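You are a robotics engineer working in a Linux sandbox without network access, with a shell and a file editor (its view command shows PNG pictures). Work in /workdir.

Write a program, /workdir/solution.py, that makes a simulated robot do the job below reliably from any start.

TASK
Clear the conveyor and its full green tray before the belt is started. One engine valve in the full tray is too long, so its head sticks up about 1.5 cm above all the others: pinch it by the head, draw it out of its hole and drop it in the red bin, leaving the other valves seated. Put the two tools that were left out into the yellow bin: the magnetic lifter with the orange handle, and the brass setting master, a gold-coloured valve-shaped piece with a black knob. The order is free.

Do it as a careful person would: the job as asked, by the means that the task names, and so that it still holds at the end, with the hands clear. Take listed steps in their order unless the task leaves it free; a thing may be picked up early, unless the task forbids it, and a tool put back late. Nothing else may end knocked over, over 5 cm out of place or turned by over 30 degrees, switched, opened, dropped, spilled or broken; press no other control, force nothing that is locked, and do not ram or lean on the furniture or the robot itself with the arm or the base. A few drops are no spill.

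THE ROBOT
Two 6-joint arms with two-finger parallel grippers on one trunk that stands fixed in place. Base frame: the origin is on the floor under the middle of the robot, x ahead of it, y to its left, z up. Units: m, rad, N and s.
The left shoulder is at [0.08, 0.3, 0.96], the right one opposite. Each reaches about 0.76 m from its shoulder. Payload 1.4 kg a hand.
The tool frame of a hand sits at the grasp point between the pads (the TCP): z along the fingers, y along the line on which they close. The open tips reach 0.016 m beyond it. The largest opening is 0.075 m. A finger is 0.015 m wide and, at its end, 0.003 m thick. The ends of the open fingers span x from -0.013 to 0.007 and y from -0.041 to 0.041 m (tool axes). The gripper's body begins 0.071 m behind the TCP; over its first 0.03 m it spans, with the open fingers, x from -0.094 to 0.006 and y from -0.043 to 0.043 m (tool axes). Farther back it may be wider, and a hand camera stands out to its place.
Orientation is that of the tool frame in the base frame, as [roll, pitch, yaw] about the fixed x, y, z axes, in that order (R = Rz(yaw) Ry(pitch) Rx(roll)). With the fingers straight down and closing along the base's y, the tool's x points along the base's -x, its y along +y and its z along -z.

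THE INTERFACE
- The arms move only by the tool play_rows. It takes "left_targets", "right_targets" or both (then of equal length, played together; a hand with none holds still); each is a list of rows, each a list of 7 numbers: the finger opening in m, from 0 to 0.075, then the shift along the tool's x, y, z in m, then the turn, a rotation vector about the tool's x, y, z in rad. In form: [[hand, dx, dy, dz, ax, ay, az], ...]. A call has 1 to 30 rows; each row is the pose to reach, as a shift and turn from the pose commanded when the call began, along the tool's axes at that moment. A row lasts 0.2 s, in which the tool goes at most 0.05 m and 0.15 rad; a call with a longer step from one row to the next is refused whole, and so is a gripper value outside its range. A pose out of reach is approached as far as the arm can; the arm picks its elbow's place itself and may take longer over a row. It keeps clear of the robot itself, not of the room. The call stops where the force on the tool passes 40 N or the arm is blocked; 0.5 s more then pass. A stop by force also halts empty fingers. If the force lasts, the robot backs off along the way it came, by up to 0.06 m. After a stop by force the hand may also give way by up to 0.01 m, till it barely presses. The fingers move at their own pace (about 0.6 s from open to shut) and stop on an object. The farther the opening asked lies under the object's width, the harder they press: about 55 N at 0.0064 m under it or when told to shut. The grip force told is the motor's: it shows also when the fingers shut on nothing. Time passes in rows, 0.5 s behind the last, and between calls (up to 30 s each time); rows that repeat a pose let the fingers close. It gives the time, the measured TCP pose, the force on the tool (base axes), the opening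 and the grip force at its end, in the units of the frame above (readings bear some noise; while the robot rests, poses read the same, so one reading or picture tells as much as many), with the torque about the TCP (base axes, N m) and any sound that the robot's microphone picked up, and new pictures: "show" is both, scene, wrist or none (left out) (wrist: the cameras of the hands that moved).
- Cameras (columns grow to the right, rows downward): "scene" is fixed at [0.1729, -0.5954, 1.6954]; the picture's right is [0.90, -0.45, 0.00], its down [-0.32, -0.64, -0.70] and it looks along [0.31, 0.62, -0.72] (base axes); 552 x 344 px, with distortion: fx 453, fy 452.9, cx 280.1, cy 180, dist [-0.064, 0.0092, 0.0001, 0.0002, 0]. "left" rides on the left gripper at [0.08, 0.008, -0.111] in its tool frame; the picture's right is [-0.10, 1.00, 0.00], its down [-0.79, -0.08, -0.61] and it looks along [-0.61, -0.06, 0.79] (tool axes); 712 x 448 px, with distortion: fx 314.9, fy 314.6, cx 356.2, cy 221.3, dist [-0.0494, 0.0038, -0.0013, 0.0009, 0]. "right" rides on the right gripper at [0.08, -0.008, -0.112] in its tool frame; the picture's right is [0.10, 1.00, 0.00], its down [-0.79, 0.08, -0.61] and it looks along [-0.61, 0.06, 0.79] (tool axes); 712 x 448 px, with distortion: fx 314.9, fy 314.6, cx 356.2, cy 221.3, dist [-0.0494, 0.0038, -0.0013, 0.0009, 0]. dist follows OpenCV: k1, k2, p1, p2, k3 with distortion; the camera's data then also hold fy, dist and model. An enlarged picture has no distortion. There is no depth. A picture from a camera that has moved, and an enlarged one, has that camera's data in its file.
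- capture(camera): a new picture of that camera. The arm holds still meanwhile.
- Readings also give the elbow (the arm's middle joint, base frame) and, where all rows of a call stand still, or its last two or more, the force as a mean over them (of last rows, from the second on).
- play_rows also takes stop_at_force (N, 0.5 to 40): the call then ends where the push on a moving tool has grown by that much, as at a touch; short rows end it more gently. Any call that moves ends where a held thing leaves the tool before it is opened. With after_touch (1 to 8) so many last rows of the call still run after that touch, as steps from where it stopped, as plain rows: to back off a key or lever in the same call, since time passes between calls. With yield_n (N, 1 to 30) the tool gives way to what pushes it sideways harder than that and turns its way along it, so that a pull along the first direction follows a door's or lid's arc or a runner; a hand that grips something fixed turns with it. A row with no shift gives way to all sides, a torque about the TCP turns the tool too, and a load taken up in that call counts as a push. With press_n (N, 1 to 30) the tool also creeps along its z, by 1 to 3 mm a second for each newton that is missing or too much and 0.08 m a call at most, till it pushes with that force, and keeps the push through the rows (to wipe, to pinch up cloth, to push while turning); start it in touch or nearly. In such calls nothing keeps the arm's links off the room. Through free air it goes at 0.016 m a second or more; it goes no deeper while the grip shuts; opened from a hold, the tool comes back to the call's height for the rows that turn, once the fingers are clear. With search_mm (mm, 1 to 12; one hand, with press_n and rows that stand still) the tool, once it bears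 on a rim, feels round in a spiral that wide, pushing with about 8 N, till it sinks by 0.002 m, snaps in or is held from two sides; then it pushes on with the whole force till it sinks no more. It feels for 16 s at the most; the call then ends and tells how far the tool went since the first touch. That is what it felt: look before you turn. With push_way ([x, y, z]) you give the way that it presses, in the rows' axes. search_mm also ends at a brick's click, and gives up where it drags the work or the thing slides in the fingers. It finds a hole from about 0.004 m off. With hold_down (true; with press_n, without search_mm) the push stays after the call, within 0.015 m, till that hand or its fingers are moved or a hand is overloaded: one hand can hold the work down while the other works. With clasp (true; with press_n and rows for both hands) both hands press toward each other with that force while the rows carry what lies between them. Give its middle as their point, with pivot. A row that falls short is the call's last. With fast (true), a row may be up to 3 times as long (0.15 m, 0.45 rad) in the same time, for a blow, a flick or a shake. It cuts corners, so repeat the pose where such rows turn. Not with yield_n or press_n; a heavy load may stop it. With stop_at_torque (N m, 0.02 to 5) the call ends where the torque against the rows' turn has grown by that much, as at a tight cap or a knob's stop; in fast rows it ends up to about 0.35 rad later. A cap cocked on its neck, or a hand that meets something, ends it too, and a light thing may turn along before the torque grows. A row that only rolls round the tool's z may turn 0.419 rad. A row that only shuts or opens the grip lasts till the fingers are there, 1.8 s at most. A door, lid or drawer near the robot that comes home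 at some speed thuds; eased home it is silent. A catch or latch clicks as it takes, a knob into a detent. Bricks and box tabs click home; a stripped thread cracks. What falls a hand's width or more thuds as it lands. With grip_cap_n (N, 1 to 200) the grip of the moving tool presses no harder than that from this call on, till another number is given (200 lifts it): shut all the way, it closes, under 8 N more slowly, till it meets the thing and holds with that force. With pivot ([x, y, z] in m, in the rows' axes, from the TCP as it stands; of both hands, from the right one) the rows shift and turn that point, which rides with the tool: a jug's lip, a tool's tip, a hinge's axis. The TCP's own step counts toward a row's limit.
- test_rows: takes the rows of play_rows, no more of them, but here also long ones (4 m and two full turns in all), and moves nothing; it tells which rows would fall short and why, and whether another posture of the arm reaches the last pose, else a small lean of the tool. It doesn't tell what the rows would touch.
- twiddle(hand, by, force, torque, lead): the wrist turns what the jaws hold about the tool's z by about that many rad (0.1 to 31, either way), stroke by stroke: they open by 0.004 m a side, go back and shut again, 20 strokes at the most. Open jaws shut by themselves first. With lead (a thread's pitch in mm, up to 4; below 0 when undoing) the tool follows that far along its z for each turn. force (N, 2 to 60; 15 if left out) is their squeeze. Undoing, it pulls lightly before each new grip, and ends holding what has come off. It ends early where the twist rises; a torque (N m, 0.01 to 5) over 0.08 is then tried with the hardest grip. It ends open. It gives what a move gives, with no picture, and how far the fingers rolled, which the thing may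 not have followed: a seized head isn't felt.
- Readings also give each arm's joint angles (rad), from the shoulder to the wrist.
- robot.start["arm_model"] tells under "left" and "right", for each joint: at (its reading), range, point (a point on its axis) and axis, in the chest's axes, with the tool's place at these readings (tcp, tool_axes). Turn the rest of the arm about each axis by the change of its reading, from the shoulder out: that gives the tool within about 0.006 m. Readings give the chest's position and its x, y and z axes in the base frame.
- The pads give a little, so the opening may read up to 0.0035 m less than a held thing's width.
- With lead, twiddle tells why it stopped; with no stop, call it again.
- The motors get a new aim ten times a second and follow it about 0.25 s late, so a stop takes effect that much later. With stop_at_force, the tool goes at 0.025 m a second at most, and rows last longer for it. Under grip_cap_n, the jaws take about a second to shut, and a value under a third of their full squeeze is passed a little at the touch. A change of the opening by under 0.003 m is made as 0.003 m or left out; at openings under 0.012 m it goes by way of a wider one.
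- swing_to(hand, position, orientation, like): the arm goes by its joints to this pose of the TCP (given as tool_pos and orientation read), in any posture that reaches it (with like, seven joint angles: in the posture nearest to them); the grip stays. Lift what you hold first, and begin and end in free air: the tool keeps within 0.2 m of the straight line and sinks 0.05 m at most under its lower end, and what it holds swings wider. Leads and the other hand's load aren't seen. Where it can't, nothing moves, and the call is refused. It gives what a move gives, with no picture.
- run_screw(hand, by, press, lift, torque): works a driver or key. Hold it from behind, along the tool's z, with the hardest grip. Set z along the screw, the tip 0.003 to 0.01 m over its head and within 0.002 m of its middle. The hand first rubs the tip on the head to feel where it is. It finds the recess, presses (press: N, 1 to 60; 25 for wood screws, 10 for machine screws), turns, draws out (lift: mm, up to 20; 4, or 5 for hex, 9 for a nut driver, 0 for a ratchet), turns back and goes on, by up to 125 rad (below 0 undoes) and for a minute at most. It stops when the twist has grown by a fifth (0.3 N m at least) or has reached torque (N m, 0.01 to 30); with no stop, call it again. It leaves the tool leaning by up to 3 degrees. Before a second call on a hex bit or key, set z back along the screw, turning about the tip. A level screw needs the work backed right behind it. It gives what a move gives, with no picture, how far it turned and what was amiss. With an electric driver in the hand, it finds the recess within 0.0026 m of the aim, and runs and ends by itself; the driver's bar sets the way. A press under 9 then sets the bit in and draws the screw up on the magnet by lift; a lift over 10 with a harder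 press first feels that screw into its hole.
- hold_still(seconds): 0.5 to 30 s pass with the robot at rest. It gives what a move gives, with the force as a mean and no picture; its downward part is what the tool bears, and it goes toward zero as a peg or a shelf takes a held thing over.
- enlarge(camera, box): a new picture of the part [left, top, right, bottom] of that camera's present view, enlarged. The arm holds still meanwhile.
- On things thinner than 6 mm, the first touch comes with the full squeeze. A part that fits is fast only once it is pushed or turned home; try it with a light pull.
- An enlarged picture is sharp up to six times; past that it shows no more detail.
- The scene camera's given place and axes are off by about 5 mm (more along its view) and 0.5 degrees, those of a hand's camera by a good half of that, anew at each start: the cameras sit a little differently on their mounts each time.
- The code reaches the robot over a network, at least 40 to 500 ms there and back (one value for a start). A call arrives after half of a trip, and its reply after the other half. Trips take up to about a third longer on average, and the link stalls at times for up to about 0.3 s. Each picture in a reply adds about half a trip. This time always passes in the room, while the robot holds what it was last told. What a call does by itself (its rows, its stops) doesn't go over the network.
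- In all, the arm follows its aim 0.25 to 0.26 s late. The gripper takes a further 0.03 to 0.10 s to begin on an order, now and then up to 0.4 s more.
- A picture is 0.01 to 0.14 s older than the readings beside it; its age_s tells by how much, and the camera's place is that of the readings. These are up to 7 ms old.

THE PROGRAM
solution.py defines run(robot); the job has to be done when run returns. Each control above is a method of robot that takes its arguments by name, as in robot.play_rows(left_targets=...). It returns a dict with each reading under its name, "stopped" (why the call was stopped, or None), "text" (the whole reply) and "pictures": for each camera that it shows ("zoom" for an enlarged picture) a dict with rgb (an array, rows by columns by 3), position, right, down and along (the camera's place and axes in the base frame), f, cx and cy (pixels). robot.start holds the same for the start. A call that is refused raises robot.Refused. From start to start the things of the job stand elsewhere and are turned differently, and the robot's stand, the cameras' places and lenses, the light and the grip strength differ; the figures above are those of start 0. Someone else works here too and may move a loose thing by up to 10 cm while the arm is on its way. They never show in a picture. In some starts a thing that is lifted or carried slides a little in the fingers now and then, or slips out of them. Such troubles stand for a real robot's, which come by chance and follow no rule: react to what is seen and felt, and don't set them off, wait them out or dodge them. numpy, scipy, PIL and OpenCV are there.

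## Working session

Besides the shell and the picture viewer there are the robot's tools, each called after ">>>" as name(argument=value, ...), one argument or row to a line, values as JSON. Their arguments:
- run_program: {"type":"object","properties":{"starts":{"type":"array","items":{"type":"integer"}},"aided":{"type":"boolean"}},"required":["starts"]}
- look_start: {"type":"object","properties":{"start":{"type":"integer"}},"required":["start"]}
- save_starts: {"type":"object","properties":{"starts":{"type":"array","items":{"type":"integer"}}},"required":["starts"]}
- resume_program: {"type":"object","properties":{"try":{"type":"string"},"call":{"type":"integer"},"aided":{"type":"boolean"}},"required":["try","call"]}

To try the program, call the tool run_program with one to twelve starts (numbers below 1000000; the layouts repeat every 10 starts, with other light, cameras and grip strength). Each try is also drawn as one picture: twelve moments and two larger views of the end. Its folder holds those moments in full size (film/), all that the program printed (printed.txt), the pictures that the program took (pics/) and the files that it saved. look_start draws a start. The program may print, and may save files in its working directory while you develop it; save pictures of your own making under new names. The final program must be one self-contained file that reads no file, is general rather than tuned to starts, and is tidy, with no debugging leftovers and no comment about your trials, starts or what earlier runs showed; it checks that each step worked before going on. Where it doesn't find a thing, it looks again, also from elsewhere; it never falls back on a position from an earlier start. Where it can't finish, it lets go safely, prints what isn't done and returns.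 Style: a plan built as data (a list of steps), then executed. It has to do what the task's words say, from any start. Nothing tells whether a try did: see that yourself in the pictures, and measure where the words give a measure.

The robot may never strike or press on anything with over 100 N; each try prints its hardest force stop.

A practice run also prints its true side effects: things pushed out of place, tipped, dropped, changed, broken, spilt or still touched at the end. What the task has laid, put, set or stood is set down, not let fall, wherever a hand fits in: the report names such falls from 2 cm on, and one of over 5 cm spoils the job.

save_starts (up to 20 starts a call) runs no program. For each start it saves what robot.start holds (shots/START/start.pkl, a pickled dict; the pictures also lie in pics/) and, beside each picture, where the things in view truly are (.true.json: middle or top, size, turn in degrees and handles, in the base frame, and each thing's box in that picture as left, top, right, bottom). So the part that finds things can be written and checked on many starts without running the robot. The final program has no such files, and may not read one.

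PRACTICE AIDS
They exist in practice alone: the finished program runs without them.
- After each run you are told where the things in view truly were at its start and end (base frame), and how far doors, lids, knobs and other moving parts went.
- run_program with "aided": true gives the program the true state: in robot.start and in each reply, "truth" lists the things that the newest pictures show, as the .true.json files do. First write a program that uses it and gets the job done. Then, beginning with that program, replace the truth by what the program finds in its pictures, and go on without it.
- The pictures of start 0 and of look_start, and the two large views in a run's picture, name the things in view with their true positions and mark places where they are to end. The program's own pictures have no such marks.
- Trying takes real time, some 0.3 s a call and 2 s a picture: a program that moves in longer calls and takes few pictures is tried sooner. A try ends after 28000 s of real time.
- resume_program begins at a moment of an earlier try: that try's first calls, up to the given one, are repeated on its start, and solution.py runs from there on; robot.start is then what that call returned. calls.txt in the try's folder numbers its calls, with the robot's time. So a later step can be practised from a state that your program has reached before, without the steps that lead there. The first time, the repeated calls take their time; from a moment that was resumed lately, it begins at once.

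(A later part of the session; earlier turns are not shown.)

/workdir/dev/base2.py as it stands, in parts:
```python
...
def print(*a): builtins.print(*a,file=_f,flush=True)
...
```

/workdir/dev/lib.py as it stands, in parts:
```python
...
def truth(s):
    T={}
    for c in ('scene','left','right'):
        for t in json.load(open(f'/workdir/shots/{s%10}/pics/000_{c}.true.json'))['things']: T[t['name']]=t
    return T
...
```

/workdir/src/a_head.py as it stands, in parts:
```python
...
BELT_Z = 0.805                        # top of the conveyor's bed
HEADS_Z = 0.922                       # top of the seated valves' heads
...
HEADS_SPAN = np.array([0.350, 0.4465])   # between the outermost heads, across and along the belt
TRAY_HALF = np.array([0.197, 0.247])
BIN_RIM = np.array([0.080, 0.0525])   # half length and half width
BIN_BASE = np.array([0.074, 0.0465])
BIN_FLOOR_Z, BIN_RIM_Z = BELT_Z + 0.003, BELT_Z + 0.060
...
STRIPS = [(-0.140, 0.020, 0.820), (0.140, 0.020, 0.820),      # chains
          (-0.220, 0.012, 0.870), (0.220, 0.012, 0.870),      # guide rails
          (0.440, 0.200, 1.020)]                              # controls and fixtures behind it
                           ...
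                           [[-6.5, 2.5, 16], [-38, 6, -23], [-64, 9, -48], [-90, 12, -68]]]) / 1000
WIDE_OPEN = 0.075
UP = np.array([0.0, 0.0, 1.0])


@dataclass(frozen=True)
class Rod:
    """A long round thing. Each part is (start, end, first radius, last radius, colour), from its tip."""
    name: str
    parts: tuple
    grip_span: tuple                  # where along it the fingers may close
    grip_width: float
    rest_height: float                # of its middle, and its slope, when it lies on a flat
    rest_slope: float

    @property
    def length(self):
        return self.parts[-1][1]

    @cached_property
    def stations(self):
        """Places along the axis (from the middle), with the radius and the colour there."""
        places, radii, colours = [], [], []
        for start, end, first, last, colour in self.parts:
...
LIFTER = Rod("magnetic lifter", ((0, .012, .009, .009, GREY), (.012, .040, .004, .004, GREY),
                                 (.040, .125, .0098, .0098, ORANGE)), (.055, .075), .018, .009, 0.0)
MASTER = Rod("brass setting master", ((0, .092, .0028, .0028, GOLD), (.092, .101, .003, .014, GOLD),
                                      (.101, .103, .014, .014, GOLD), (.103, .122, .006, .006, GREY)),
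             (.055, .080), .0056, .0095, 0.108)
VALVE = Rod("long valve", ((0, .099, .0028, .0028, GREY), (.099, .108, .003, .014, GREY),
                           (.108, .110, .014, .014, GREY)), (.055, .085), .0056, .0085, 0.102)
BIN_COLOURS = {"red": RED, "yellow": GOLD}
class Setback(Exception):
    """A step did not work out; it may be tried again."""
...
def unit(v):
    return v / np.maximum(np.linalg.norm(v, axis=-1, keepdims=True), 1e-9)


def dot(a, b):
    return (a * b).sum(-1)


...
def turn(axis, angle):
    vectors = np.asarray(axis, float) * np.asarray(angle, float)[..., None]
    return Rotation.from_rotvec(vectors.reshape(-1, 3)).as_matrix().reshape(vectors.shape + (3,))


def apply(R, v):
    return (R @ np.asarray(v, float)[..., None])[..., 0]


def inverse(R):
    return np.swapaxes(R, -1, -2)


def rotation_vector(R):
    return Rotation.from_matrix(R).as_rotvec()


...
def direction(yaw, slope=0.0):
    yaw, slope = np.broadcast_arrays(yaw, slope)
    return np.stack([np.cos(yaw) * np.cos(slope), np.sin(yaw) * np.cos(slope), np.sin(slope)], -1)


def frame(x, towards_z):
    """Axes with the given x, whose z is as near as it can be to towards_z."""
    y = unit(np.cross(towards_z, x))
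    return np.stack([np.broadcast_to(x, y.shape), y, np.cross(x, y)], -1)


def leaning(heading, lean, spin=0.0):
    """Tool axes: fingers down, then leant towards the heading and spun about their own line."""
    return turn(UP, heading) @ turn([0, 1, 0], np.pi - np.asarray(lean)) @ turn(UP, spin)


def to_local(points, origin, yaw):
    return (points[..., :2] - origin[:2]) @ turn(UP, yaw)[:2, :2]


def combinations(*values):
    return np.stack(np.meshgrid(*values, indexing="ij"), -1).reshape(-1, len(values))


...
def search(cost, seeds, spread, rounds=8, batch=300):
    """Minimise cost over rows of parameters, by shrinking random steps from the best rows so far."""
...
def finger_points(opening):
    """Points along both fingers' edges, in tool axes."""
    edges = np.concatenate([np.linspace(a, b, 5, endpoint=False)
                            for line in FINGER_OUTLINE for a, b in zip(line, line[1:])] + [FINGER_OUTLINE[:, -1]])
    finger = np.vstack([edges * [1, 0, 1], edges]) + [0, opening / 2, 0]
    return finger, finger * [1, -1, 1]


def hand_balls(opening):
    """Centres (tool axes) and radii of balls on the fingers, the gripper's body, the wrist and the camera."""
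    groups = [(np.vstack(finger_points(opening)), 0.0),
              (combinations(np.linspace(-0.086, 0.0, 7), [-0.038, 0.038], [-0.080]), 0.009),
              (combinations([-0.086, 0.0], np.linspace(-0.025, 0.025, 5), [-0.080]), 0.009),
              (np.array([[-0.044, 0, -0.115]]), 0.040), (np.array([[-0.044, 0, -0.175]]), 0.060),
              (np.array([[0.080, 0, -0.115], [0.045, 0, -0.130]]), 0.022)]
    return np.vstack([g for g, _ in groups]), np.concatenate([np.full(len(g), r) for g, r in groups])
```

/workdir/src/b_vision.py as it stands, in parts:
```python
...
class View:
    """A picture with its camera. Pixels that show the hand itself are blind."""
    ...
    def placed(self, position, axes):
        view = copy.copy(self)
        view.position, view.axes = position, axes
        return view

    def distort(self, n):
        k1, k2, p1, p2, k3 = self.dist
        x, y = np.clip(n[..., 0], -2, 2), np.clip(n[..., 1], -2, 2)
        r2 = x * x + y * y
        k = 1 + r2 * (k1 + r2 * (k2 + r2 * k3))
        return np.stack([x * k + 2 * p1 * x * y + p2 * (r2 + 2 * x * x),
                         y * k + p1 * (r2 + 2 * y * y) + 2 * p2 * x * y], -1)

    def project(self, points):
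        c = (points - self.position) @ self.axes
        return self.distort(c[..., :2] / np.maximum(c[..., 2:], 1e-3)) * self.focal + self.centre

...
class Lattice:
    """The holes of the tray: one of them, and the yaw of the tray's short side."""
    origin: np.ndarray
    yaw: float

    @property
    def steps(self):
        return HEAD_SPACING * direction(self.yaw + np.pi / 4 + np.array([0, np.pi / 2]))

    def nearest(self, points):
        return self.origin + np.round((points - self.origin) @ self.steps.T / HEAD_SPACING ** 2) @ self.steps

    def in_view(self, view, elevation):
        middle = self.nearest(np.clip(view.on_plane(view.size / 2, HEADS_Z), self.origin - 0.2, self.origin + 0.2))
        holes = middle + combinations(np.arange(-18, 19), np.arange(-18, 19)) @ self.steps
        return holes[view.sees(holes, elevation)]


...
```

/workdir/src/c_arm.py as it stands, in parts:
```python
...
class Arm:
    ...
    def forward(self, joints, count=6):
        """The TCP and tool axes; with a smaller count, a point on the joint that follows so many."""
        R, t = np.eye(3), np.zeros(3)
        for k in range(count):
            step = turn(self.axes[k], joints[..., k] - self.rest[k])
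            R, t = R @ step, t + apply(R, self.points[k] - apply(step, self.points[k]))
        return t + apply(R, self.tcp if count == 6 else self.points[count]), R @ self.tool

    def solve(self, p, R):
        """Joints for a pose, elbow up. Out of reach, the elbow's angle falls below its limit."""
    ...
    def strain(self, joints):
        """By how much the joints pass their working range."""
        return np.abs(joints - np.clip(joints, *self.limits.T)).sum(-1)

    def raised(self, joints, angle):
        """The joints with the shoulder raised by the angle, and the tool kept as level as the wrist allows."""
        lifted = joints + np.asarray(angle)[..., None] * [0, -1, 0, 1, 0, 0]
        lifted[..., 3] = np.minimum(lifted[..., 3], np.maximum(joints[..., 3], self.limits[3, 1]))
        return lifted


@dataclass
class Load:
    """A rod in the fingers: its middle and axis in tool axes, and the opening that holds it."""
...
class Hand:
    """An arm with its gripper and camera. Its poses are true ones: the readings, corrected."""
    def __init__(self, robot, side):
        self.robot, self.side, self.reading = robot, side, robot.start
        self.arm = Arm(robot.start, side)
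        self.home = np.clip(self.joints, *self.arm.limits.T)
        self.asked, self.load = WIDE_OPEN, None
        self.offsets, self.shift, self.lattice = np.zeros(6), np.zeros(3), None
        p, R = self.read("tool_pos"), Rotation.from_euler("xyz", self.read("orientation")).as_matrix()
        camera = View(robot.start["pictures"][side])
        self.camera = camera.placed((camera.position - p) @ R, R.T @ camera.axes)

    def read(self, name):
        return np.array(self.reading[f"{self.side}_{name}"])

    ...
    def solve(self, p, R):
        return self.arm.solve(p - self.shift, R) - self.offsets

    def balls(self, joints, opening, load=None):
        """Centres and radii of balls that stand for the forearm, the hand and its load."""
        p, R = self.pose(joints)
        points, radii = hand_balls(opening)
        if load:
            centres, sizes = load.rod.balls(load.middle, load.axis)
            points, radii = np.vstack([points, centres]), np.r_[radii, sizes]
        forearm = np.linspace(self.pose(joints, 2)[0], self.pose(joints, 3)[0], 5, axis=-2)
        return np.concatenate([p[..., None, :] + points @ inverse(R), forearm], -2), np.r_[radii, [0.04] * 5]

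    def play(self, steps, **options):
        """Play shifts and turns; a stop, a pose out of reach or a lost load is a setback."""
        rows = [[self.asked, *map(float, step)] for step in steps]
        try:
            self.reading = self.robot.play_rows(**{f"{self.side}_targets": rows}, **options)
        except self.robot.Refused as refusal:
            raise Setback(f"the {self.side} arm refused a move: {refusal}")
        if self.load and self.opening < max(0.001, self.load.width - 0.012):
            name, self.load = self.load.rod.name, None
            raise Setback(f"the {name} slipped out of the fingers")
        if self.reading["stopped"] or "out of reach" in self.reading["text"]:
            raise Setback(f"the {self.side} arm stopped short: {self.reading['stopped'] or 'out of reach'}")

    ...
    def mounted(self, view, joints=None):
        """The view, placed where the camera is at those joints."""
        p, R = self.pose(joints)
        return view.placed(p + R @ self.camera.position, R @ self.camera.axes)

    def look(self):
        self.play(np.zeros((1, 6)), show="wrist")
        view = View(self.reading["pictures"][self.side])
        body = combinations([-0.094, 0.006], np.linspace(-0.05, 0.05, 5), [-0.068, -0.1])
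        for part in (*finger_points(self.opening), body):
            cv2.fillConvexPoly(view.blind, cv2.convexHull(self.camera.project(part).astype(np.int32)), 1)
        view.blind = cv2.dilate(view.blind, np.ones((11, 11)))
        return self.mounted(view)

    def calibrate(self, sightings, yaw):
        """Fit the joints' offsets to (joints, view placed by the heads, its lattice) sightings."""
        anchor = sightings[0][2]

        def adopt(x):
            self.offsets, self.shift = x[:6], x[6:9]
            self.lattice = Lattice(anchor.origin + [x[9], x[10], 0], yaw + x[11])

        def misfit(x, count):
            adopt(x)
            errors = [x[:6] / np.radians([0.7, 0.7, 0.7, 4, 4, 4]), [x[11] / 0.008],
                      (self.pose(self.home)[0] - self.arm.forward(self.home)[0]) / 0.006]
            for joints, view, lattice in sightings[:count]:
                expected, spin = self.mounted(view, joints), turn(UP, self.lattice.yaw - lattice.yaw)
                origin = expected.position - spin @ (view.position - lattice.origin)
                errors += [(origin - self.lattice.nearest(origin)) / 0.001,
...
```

View /tmp/m.png

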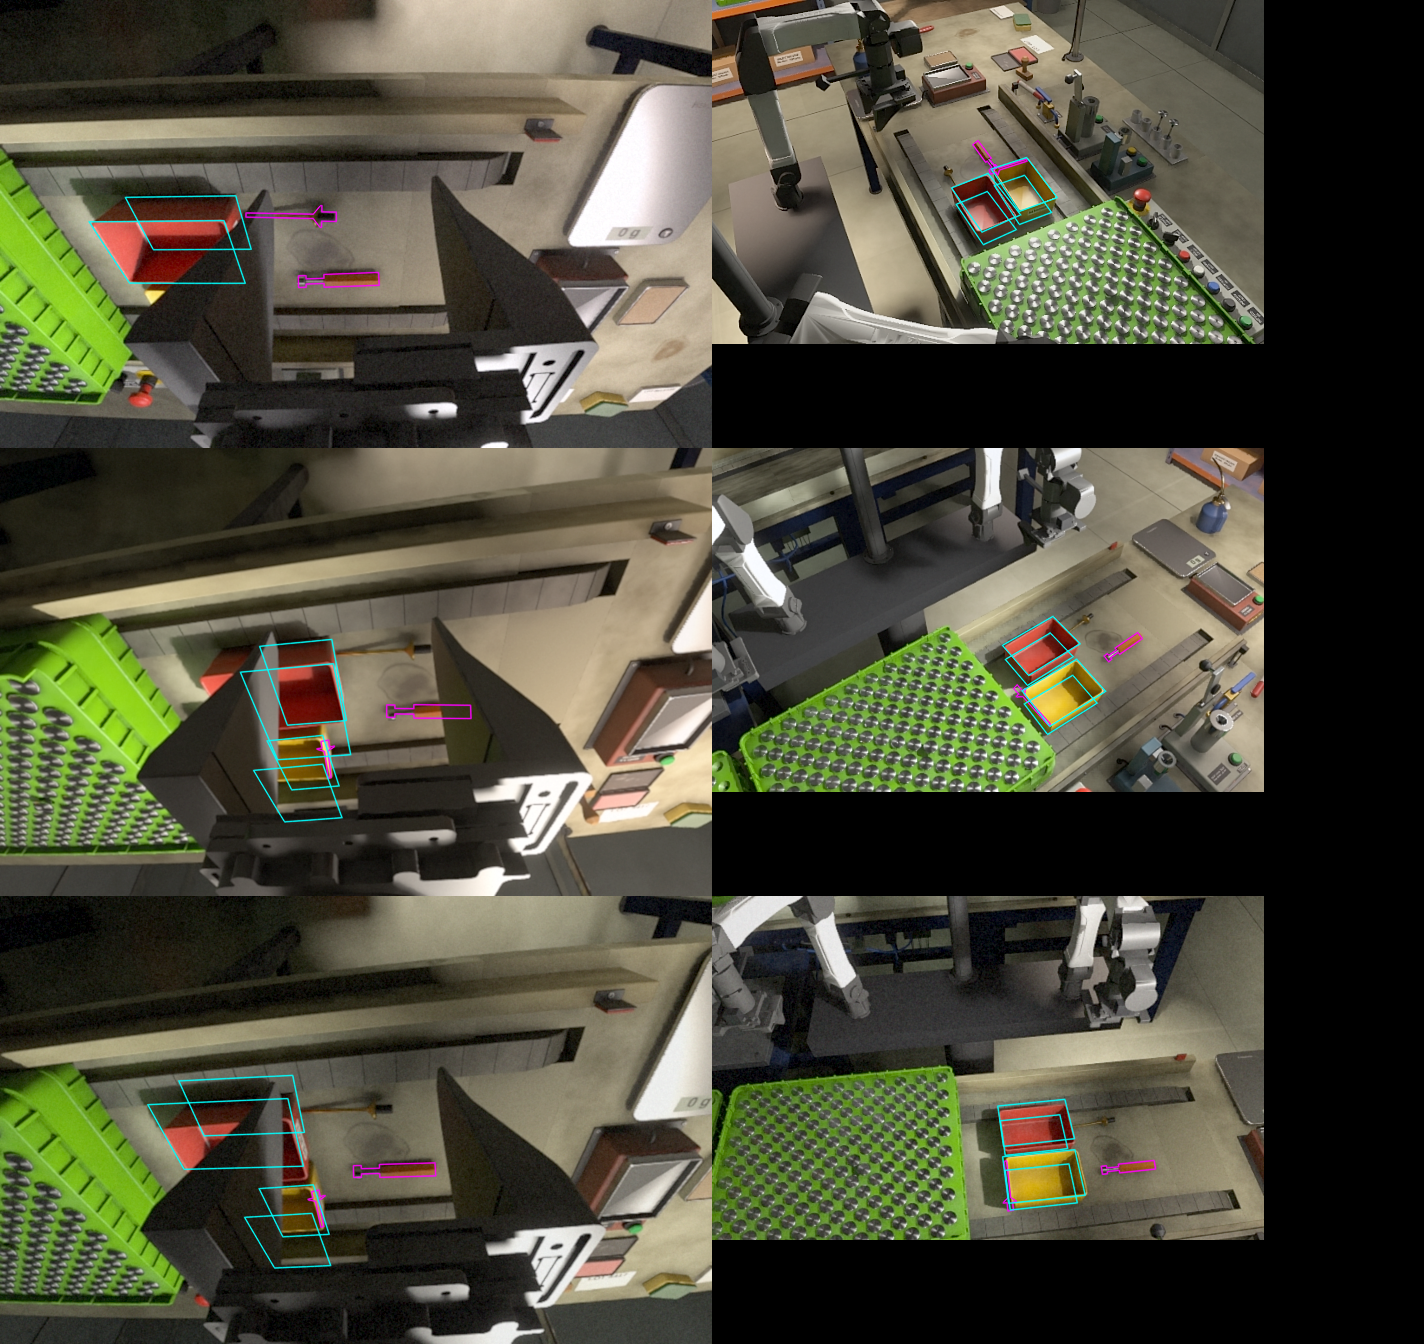

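```bash
cd /workdir; python3 - <<'E'
import re
p='src/b_vision.py'; s=open(p).read()
s=s.replace('''    def distort(self, n):''','''    def without(self, solids, margin):
        """The view, blind also where it shows the solids (sets of corners) and so many pixels round them."""
        hidden = np.zeros_like(self.blind)
        for corners in solids:
            cv2.fillConvexPoly(hidden, cv2.convexHull(self.project(corners).astype(np.int32)), 1)
        view = copy.copy(self)
        view.blind = self.blind | cv2.dilate(hidden, np.ones((2 * margin + 1,) * 2))
        for cached in ("smooth", "green", "tone", "classes"):
            vars(view).pop(cached, None)
        return view

    def distort(self, n):''')
s=s.replace('''    """The holes of the tray: one of them, and the yaw of the tray's short side."""''','''    """Where the tray has holes, or would have if it went on: one of them, and the yaw of its short side."""''')
open(p,'w').write(s)

p='src/c_arm.py'; s=open(p).read()
a=s.index('    def raised(self'); b=s.index('@dataclass\nclass Load')
s=s[:a]+'''    def raised(self, joints, height):
        """Joints that lift the tool by about the height. The elbow keeps its angle, so they are in reach."""
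        radius = np.linalg.norm((self.forward(joints, 3)[0] - self.points[0])[..., :2], axis=-1)
        lifted = joints + (height / radius)[..., None] * [0, -1, 0, 1, 0, 0]
        lifted[..., 3] = np.minimum(lifted[..., 3], np.maximum(joints[..., 3], self.limits[3, 1]))
        return lifted


'''+s[b:]
s=s.replace('''self.offsets, self.shift, self.lattice = np.zeros(6), np.zeros(3), None''','''self.offsets, self.shift, self.calibrated = np.zeros(6), np.zeros(3), False''')
a=s.index('    def look(self')
s=s[:a]+'''    def look(self):
        self.play(np.zeros((1, 6)), show="wrist")
        view = View(self.reading["pictures"][self.side]).placed(self.camera.position, self.camera.axes)
        body = combinations([-0.094, 0.006], np.linspace(-0.05, 0.05, 5), [-0.068, -0.1])
        return self.mounted(view.without([*finger_points(self.opening), body], 5))

    def fit_offsets(self, sightings, tray):
        """Fit the joints' offsets to (joints, view, lattice as that view has it) sightings; gives the misfit."""
        def misfit(x, count):
            self.offsets, self.shift = x[:6], x[6:]
            errors = [x[:6] / np.radians([0.8, 0.7, 0.7, 4, 4, 4]),
                      (self.pose(self.home)[0] - self.arm.forward(self.home)[0]) / [0.03, 0.03, 0.008]]
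            for joints, view, lattice in sightings[:count]:
                expected, spin = self.mounted(view, joints), turn(UP, tray.yaw - lattice.yaw)
                hole = expected.position + spin @ (lattice.origin - view.position)
                errors += [(hole - tray.nearest(hole)) / 0.001,
                           rotation_vector(spin @ view.axes @ expected.axes.T) / 0.003]
            return np.concatenate(errors)

        x = np.zeros(9)
        for count in range(1, len(sightings) + 1):
            x = least_squares(misfit, x, args=[count], x_scale=0.01).x
        return np.sqrt(np.mean(misfit(x, len(sightings))[9:] ** 2))
'''
open(p,'w').write(s)
E
cat > src/d_cell.py <<'E'


# ---------------------------------------------------------------- the conveyor, and poses that keep clear of it

def box_distance(points, box, half, top, hollow=False):
    """Distance to an upright block that stands at (x, y, yaw); if hollow, to the walls of such a bin."""
    beyond, above = np.abs(to_local(points, box, box[2])) - half, points[..., 2] - top
    side = np.linalg.norm(np.maximum(beyond, 0), axis=-1) + np.minimum(beyond.max(-1), 0)
    if hollow:
        side = np.abs(side - 0.1 * np.minimum(above, 0))
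    return np.hypot(np.maximum(side, 0), np.maximum(above, 0)) + np.minimum(np.maximum(side, above), 0)


def bin_corners(pose):
    signs = combinations([-1, 0, 1], [-1, 0, 1], [0])
    corners = np.vstack([signs * [*BIN_RIM, 0] + BIN_RIM_Z * UP, signs * [*BIN_BASE, 0] + BELT_Z * UP])
    return apply(turn(UP, pose[2]), corners) + [*pose[:2], 0]


class Cell:
    """What is known of the conveyor. All cameras are brought to agree on where the tray is."""

    def __init__(self, lattice):
        self.lattice = lattice        # its origin is the corner hole by the robot and the bins
        self.tray = np.r_[self.point(*HEADS_SPAN / [2, -2])[:2], lattice.yaw]
        self.bins = {}                # colour: (x, y, yaw)
        self.lying = {}               # rod: (x, y, z, yaw, slope)

    def point(self, across, along, z=HEADS_Z):
        """A place given from the corner hole."""
        return np.r_[(self.lattice.origin + turn(UP, self.lattice.yaw) @ [across, along, 0])[:2], z]

    def has_hole(self, points):
        return (np.abs(to_local(points, self.tray, self.tray[2])) < HEADS_SPAN / 2 + 0.01).all(-1)

    def clearance(self, points, support=0.0, ignore=None):
        """Distance to the nearest thing that rises above the support."""
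        blocks = [(np.r_[self.point(HEADS_SPAN[0] / 2 + place, 0)[:2], self.tray[2]], (half, 2.0), top)
                  for place, half, top in STRIPS]
        trays = self.point(HEADS_SPAN[0] / 2, TRAY_HALF[1] - HEADS_SPAN[1] / 2 - 1)
        blocks.append((np.r_[trays[:2], self.tray[2]], (TRAY_HALF[0], 1.0), HEADS_Z))
        blocks += [(pose[[0, 1, 3]], (rod.length / 2, 0.009), pose[2] + 0.010)
                   for rod, pose in self.lying.items() if rod is not ignore]
        distances = [box_distance(points, *block) for block in blocks if block[2] > support + 0.003]
        distances += [box_distance(points, pose, BIN_RIM, BIN_RIM_Z, hollow=True) for pose in self.bins.values()]
        return np.min(distances + ([] if support else [points[..., 2] - BELT_Z]), 0)

    def gap(self, hand, joints, opening, load=None, **options):
        points, radii = hand.balls(joints, opening, load)
        return (self.clearance(points, **options) - radii).min(-1)

    def trouble(self, hand, joints, opening, margin, heights=(0.0,), load=None, **options):
        """A cost for poses that are out of reach, or too near things there or on the way up from there."""
        gaps = [self.gap(hand, hand.arm.raised(joints, height), opening, load, **options) for height in heights]
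        return 100 * hand.arm.strain(joints) + 1000 * np.maximum(margin - np.min(gaps, 0), 0)


WAY_UP = (0.0, 0.015, 0.035, 0.06)
POSTURES = combinations(np.radians(np.arange(-90, 91, 30)), np.radians([5, 20, 35, 50, 65]),
                        np.radians(np.arange(-150, 151, 30)))      # heading, lean, spin


def plan_route(cell, hand, goal):
    """Joints to pass through: up as far as is needed, across, and down to the goal."""
    def route(heights):
        return [hand.arm.raised(hand.joints, heights[0]), hand.arm.raised(goal, heights[1]), goal]

    opening, best = max(hand.opening, hand.asked), (-1, None)
    for heights in sorted(combinations(*[[0, 0.04, 0.08, 0.13, 0.2]] * 2), key=sum):
        corners = route(heights)
        gap = cell.gap(hand, np.linspace(*corners[:2], 30), opening, hand.load).min()
        if gap > (0.02 if hand.calibrated else 0.05):
            return corners
        best = max(best, (gap, corners), key=lambda option: option[0])
    if best[0] < 0.01:
        raise Setback(f"the {hand.side} arm has no clear way")
    return best[1]


def plan_look(cell, hand, target, distance, roll=None):
    """Joints from which the hand's camera sees the target steeply, and clear of the fingers."""
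    ray = hand.camera.axes @ unit(np.array([0, -0.4, 1]))

    def joints_for(rows):
        R = leaning(*rows[:, :3].T)
        return hand.solve(target - apply(R, hand.camera.position + rows[:, 3:] * ray), R)

    def cost(rows):
        joints = joints_for(rows)
        twist = 0.1 * (joints[:, 5] - hand.joints[5]) ** 2 if roll is None else 20 * (joints[:, 5] - roll) ** 2
        return (cell.trouble(hand, joints, WIDE_OPEN, 0.03 if hand.calibrated else 0.07) + twist
                + 6 * (1 + apply(leaning(*rows[:, :3].T), ray)[:, 2]) + ((rows[:, 3] - distance) / 0.06) ** 2)

    row, worth = search(cost, np.c_[POSTURES, np.full(len(POSTURES), distance)], [0.3, 0.2, 0.3, 0.04], batch=120)
    if worth > 15:
        raise Setback(f"the {hand.side} hand cannot get a view")
    return joints_for(row[None])[0]


def grasp_pose(rod, pose, rows):
    """The tool's pose for rows of (place along the rod, depth, pitch, roll, side, opening)."""
    axis = direction(pose[3], pose[4])
    along = np.sign(rows[..., 4:5]) * axis
    R = turn(axis, rows[..., 3]) @ frame(along, -UP) @ turn([0, 1, 0], rows[..., 2])
    pinch = pose[:3] + (rows[..., :1] - rod.length / 2) * axis
    return pinch + 0.001 * R[..., 0] - rows[..., 1:2] * R[..., 2], R


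def plan_grasp(cell, hand, rod, side):
    """How to take a lying rod (see grasp_pose) with the camera on the given side, and the cost of that."""
    pose = cell.lying[rod]
    support = pose[2] - rod.rest_height
    low = [rod.grip_span[0], 0.004, -0.7, -1.0, side, rod.grip_width + 0.012]
    high = [rod.grip_span[1], 0.0125, 0.7, 1.0, side, rod.grip_width + 0.030]

    def cost(rows):
        rows = np.clip(rows, low, high)
        joints = hand.solve(*grasp_pose(rod, pose, rows))
        points, radii = hand.balls(joints, rows[:, 5])
        sunk = np.maximum(support + 0.001 - (points[..., 2] - radii).min(1), 0)
        unusual = (rows - [np.mean(rod.grip_span), 0.006, 0, 0, side, high[5]]) / [0.015, 0.003, 0.3, 0.5, 1, 0.012]
        return (cell.trouble(hand, joints, rows[:, 5], 0.007, WAY_UP, support=support, ignore=rod)
                + 2000 * sunk + dot(unusual, unusual))

    seeds = combinations(rod.grip_span, [0.009], np.linspace(-0.6, 0.6, 5), np.linspace(-0.9, 0.9, 9), [side],
                         [low[5], high[5]])
    row, worth = search(cost, seeds, [0.008, 0.002, 0.2, 0.2, 0, 0.008], batch=100)
    return np.clip(row, low, high), worth


def plan_release(cell, hand, load, colour):
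    """The tool's pose that lays the load on the floor of the bin, and the cost of that."""
    place, opening = cell.bins[colour], load.width + 0.012
    centres, radii = load.rod.balls(load.middle, load.axis)

    def tool_pose(rows):
        R = leaning(*rows[:, :3].T)
        lowest = ((centres @ inverse(R))[..., 2] - radii).min(1)
        flat = apply(turn(UP, place[2])[:2, :2], rows[:, 3:5]) + place[:2] - apply(R, load.middle)[:, :2]
        return np.c_[flat, BIN_FLOOR_Z + 0.002 + np.abs(rows[:, 5]) - lowest], R

    def cost(rows):
        p, R = tool_pose(rows)
        joints, carried = hand.solve(p, R), p[:, None] + centres @ inverse(R)
        points, sizes = hand.balls(joints, opening)
        sunk = np.maximum(BIN_FLOOR_Z + 0.002 - (points[..., 2] - sizes).min(1), 0)
        outside = np.maximum(box_distance(carried, place, BIN_BASE - 0.012, 2.0), 0).max(1)
        fall = carried[..., 2].max(1) - BIN_FLOOR_Z - 0.01
        return (cell.trouble(hand, joints, opening, 0.009, WAY_UP, load, support=BELT_Z)
                + 1000 * (sunk + outside) + (fall / load.rod.easy_fall) ** 2)

    seeds = np.c_[POSTURES, np.zeros((len(POSTURES), 3))]
    row, worth = search(cost, seeds, [0.3, 0.2, 0.3, 0.012, 0.015, 0.006], rounds=12, batch=150)
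    p, R = tool_pose(row[None])
    return p[0], R[0], worth


def plan_draw(cell, hand, head):
    """The tool's pose that pinches the head, upright enough and in reach all the way up."""
    def tool_pose(rows):
        R = leaning(*rows.T)
        return head - apply(R, HEAD_PINCH), R

    def cost(rows):
        p, R = tool_pose(rows)
        off_row = (rows[:, 0] - cell.tray[2] + np.pi / 4) % (np.pi / 2) - np.pi / 4
        return (cell.trouble(hand, hand.solve(p, R), HEAD_OPENING, 0.01, support=HEADS_Z)
                + 100 * hand.arm.strain(hand.solve(p + DRAW * UP, R))
                + (off_row / 0.2) ** 2 + ((rows[:, 1] - 0.45) / 0.3) ** 2)

    row, worth = search(cost, np.unique(POSTURES[:, :2], axis=0), [0.15, 0.15], batch=60)
    if worth > 10:
        raise Setback("the long valve is out of reach")
    p, R = tool_pose(row[None])
    return p[0], R[0]
E
python3 - <<'E'
p='/workdir/src/a_head.py'; s=open(p).read()
s=s.replace('''    finger = np.vstack([edges * [1, 0, 1], edges]) + [0, opening / 2, 0]
    return finger, finger * [1, -1, 1]
''','''    finger = np.vstack([edges * [1, 0, 1], edges]) + np.asarray(opening)[..., None, None] * [0, 0.5, 0]
    return finger, finger * [1, -1, 1]
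''')
a=s.index('def hand_balls')
s=s[:a]+'''def hand_balls():
    """Centres (tool axes) and radii of balls that fill the gripper's body, the wrist and the camera."""
    groups = [(combinations(np.linspace(-0.086, 0.0, 7), [-0.038, 0.038], [-0.080]), 0.009),
              (combinations([-0.086, 0.0], np.linspace(-0.025, 0.025, 5), [-0.080]), 0.009),
              (np.array([[-0.044, 0, -0.115]]), 0.040), (np.array([[-0.044, 0, -0.175]]), 0.060),
              (np.array([[0.080, 0, -0.115], [0.045, 0, -0.130]]), 0.022)]
    return np.vstack([g for g, _ in groups]), np.concatenate([np.full(len(g), r) for g, r in groups])
'''
s=s.replace('''    rest_slope: float
''','''    rest_slope: float
    easy_fall: float                  # how far its higher end may well sink when it is let go
''')
s=s.replace("(.055, .075), .018, .009, 0.0)","(.055, .075), .018, .009, 0.0, .008)").replace("(.055, .080), .0056, .0095, 0.108)","(.055, .080), .0056, .0095, 0.108, .008)").replace(".0085, 0.102)",".0085, 0.102, .025)")
s=s.replace('''WIDE_OPEN = 0.075
''','''WIDE_OPEN = 0.075
HEAD_OPENING = 0.044                  # fits round one head and between its neighbours
HEAD_PINCH = np.array([-0.003, 0.0, 0.004])   # where the head's rim lies between the pads, in tool axes
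DRAW = 0.100                          # brings the long valve's tip out of its hole
''')
s=s.replace("@dataclass(frozen=True)\nclass Rod","@dataclass(frozen=True, eq=False)\nclass Rod")
open(p,'w').write(s)
p='/workdir/src/c_arm.py'; s=open(p).read()
a=s.index('        p, R = self.pose(joints)\n        points, radii = hand_balls'); b=s.index('    def play(')
s=s[:a]+'''        p, R = self.pose(joints)
        groups = [(finger, np.zeros(finger.shape[-2])) for finger in finger_points(opening)] + [hand_balls()]
        if load:
            groups.append(load.rod.balls(load.middle, load.axis))
        groups = [(p[..., None, :] + points @ inverse(R), radii) for points, radii in groups]
        groups.append((np.linspace(self.pose(joints, 2)[0], self.pose(joints, 3)[0], 5, axis=-2), np.full(5, 0.04)))
        return np.concatenate([points for points, _ in groups], -2), np.concatenate([radii for _, radii in groups])

'''+s[b:]
open(p,'w').write(s)
E
cat > dev/t11.py <<'E'
from lib import *
for s in (0,3):
    st=pickle.load(open(f'../shots/{s}/start.pkl','rb')); T=truth(s); dy=T['reject bin']['centre'][1]-0.079
    class Rb: start=st
    L,Rh=Hand(Rb(),'left'),Hand(Rb(),'right')
    cell=Cell(Lattice(np.array([0.372,-0.124+dy,HEADS_Z]),0.0))
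    cell.bins={'red':np.r_[T['reject bin']['centre'][:2],np.pi/2],'yellow':np.r_[T['rework bin']['centre'][:2],np.pi/2]}
    cell.lying={LIFTER:np.array([0.59,0.277+dy,0.814,np.pi/2,0]),MASTER:np.array([0.468,0.218+dy,0.8145,np.pi/2,0.108])}
    def desc(h,q): p,R=h.pose(q); return f'q {q} p {p} lean {np.degrees(np.arccos(-R[2,2])):.0f} head {np.degrees(np.arctan2(R[1,2],R[0,2])):.0f}'
    for h,tg in ((L,cell.point(0.1,-0.07)),(Rh,cell.point(0.15,-0.18))):
        for roll in (0,0.9,-0.9):
            t=time.time(); q=plan_look(cell,h,tg,0.27,roll); print(h.side,roll,desc(h,q),f'{time.time()-t:.1f}s')
    L.calibrated=Rh.calibrated=True
    for rod in (LIFTER,MASTER):
        pose=cell.lying[rod]
        for side in (-1,1):
            t=time.time(); row,w=plan_grasp(cell,L,rod,side); p,R=grasp_pose(rod,pose,row); print(rod.name,side,row,round(w,2),desc(L,L.solve(p,R)),f'{time.time()-t:.1f}s')
            load=Load(rod,(pose[:3]-p)@R,direction(*pose[3:])@R,rod.grip_width)
            t=time.time(); p,R,w=plan_release(cell,L,load,'yellow'); print('   rel',round(w,2),desc(L,L.solve(p,R)),'mid',p+R@load.middle,'ax',R@load.axis,f'{time.time()-t:.1f}s')
            if side==-1: a=R@load.axis; new=np.r_[p+R@load.middle,np.arctan2(a[1],a[0]),0]
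        cell.lying[rod]=new
    head=np.array([0.582,-0.288+dy,0.935]); t=time.time(); p,R=plan_draw(cell,Rh,head); print('draw',desc(Rh,Rh.solve(p,R)),f'{time.time()-t:.1f}s')
    load=Load(VALVE,(head-0.054*UP-p)@R,UP@R,0.028)
    t=time.time(); p,R,w=plan_release(cell,Rh,load,'red'); print('   rel',round(w,2),desc(Rh,Rh.solve(p,R)),'mid',p+R@load.middle,'ax',R@load.axis,f'{time.time()-t:.1f}s')
E
cd dev; python3 t11.py
```

```text
left 0 q [ 0.877  0.827  0.49   1.148  1.57  -0.003] p [ 0.413 -0.125  1.044] lean 39 head -50 0.6s
left 0.9 q [0.657 0.862 0.503 1.183 1.244 0.954] p [ 0.442 -0.105  1.044] lean 38 head -69 0.5s
left -0.9 q [ 1.074  0.851  0.513  1.18   1.85  -0.942] p [ 0.393 -0.146  1.044] lean 37 head -35 0.5s
right 0 q [-0.     0.541  0.791  1.465  1.579 -0.016] p [ 0.48  -0.302  1.062] lean 20 head -1 0.5s
right 0.9 q [-0.382  0.56   0.94   1.458  1.133  0.907] p [ 0.48  -0.359  1.05 ] lean 27 head 47 0.5s
right -0.9 q [ 0.334  0.551  0.929  1.464  1.955 -0.935] p [ 0.482 -0.254  1.051] lean 25 head -45 0.5s
magnetic lifter -1 [ 0.075  0.009 -0.005 -0.037 -1.     0.044] 1.54 q [-0.06   1.243  0.495  1.366  1.574  1.511] p [0.59  0.288 0.823] lean 2 head 8 1.3s
   rel 1.49 q [0.318 1.188 0.61  1.076 1.733 1.988] p [0.625 0.101 0.831] lean 18 head 14 mid [0.629 0.09  0.822] ax [-0.125  0.992  0.03 ] 3.2s
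magnetic lifter 1 [ 0.066  0.01   0.008 -0.053  1.     0.048] 1.48 q [ 0.123  1.233  0.515  1.341  1.586 -1.448] p [0.589 0.281 0.824] lean 3 head 9 1.2s
   rel 0.23 q [0.29  1.25  0.494 1.095 1.559 1.558] p [0.615 0.087 0.831] lean 17 head -19 mid [0.619 0.09  0.822] ax [-0.298 -0.954 -0.001] 3.4s
brass setting master -1 [ 0.071  0.007  0.07   0.002 -1.     0.033] 0.21 q [0.089 0.656 1.585 0.906 1.609 1.66 ] p [0.468 0.226 0.822] lean 2 head 93 1.2s
   rel 1.79 q [0.304 1.234 0.495 1.272 1.602 1.983] p [0.595 0.096 0.831] lean 8 head -5 mid [0.597 0.087 0.824] ax [-0.118  0.992  0.042] 3.5s
brass setting master 1 [ 0.077  0.006 -0.06  -0.003  1.     0.036] 0.43 q [ 0.282  0.715  1.499  0.938  1.618 -1.289] p [0.468 0.234 0.823] lean 3 head 87 1.1s
   rel 2.41 q [0.345 1.244 0.491 1.215 1.613 1.989] p [0.6   0.071 0.83 ] lean 11 head -7 mid [0.6   0.088 0.822] ax [ 0.061 -0.993  0.098] 3.5s
draw q [0.026 0.646 1.186 0.767 1.587 0.026] p [ 0.577 -0.288  0.937] lean 31 head -0 0.1s
   rel 4.42 q [0.613 0.599 1.702 0.21  1.52  1.944] p [0.477 0.054 0.877] lean 36 head 40 mid [0.492 0.096 0.842] ax [-0.224 -0.798  0.56 ] 3.1s
left 0 q [ 0.785  0.76   0.5    1.354  1.608 -0.001] p [ 0.418 -0.049  1.054] lean 30 head -41 0.4s
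left 0.9 q [0.514 0.816 0.503 1.401 1.238 0.927] p [ 0.453 -0.023  1.049] lean 30 head -70 0.4s
left -0.9 q [ 1.004  0.804  0.504  1.411  1.883 -0.936] p [ 0.399 -0.075  1.052] lean 30 head -19 0.5s
right 0 q [0.322 0.578 0.756 1.465 1.745 0.001] p [ 0.474 -0.192  1.059] lean 22 head -9 0.5s
right 0.9 q [-0.106  0.585  0.865  1.465  1.217  0.935] p [ 0.492 -0.255  1.051] lean 24 head 53 0.5s
right -0.9 q [ 0.512  0.558  0.891  1.458  1.911 -0.929] p [ 0.47  -0.171  1.054] lean 24 head -27 0.4s
magnetic lifter -1 [ 0.055  0.01  -0.025 -0.085 -1.     0.045] 2.57 q [-0.207  1.217  0.543  1.294  1.578  1.365] p [0.589 0.368 0.824] lean 5 head 17 1.0s
   rel 0.1 q [ 0.336  1.209  0.567  1.085  1.562 -1.513] p [0.624 0.147 0.83 ] lean 16 head -21 mid [0.625 0.138 0.82 ] ax [-0.273 -0.962  0.   ] 2.7s
magnetic lifter 1 [ 0.065  0.009 -0.003 -0.044  1.     0.048] 1.15 q [-0.071  1.228  0.526  1.345  1.565 -1.642] p [0.59  0.38  0.823] lean 3 head -4 1.0s
   rel 0.17 q [ 0.354  1.245  0.497  1.127  1.59  -1.488] p [0.623 0.142 0.83 ] lean 16 head -16 mid [0.624 0.138 0.821] ax [ 0.265  0.964 -0.001] 3.1s
brass setting master -1 [ 0.07   0.007  0.034  0.001 -1.     0.036] 0.17 q [-0.138  0.658  1.576  0.899  1.645  1.432] p [0.468 0.325 0.822] lean 4 head 91 1.1s
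   rel 8.5 q [0.218 0.834 1.334 0.553 1.631 1.666] p [0.594 0.147 0.83 ] lean 24 head -4 mid [0.596 0.139 0.823] ax [0.093 0.995 0.047] 2.7s
brass setting master 1 [ 0.08   0.006 -0.034  0.001  1.     0.036] 0.71 q [ 0.045  0.659  1.601  0.886  1.644 -1.525] p [0.468 0.337 0.823] lean 4 head 91 0.9s
   rel 3.72 q [ 0.332  1.225  0.513  1.218  1.577 -1.383] p [0.6   0.161 0.83 ] lean 11 head -17 mid [0.598 0.14  0.824] ax [0.139 0.99  0.005] 2.4s
draw q [0.239 0.661 1.179 0.724 1.704 0.201] p [ 0.577 -0.188  0.937] lean 34 head -0 0.1s
   rel 4.54 q [0.795 0.822 1.322 0.328 1.723 1.983] p [0.482 0.151 0.877] lean 39 head 32 mid [0.498 0.192 0.843] ax [-0.243 -0.788  0.566] 2.4s
```

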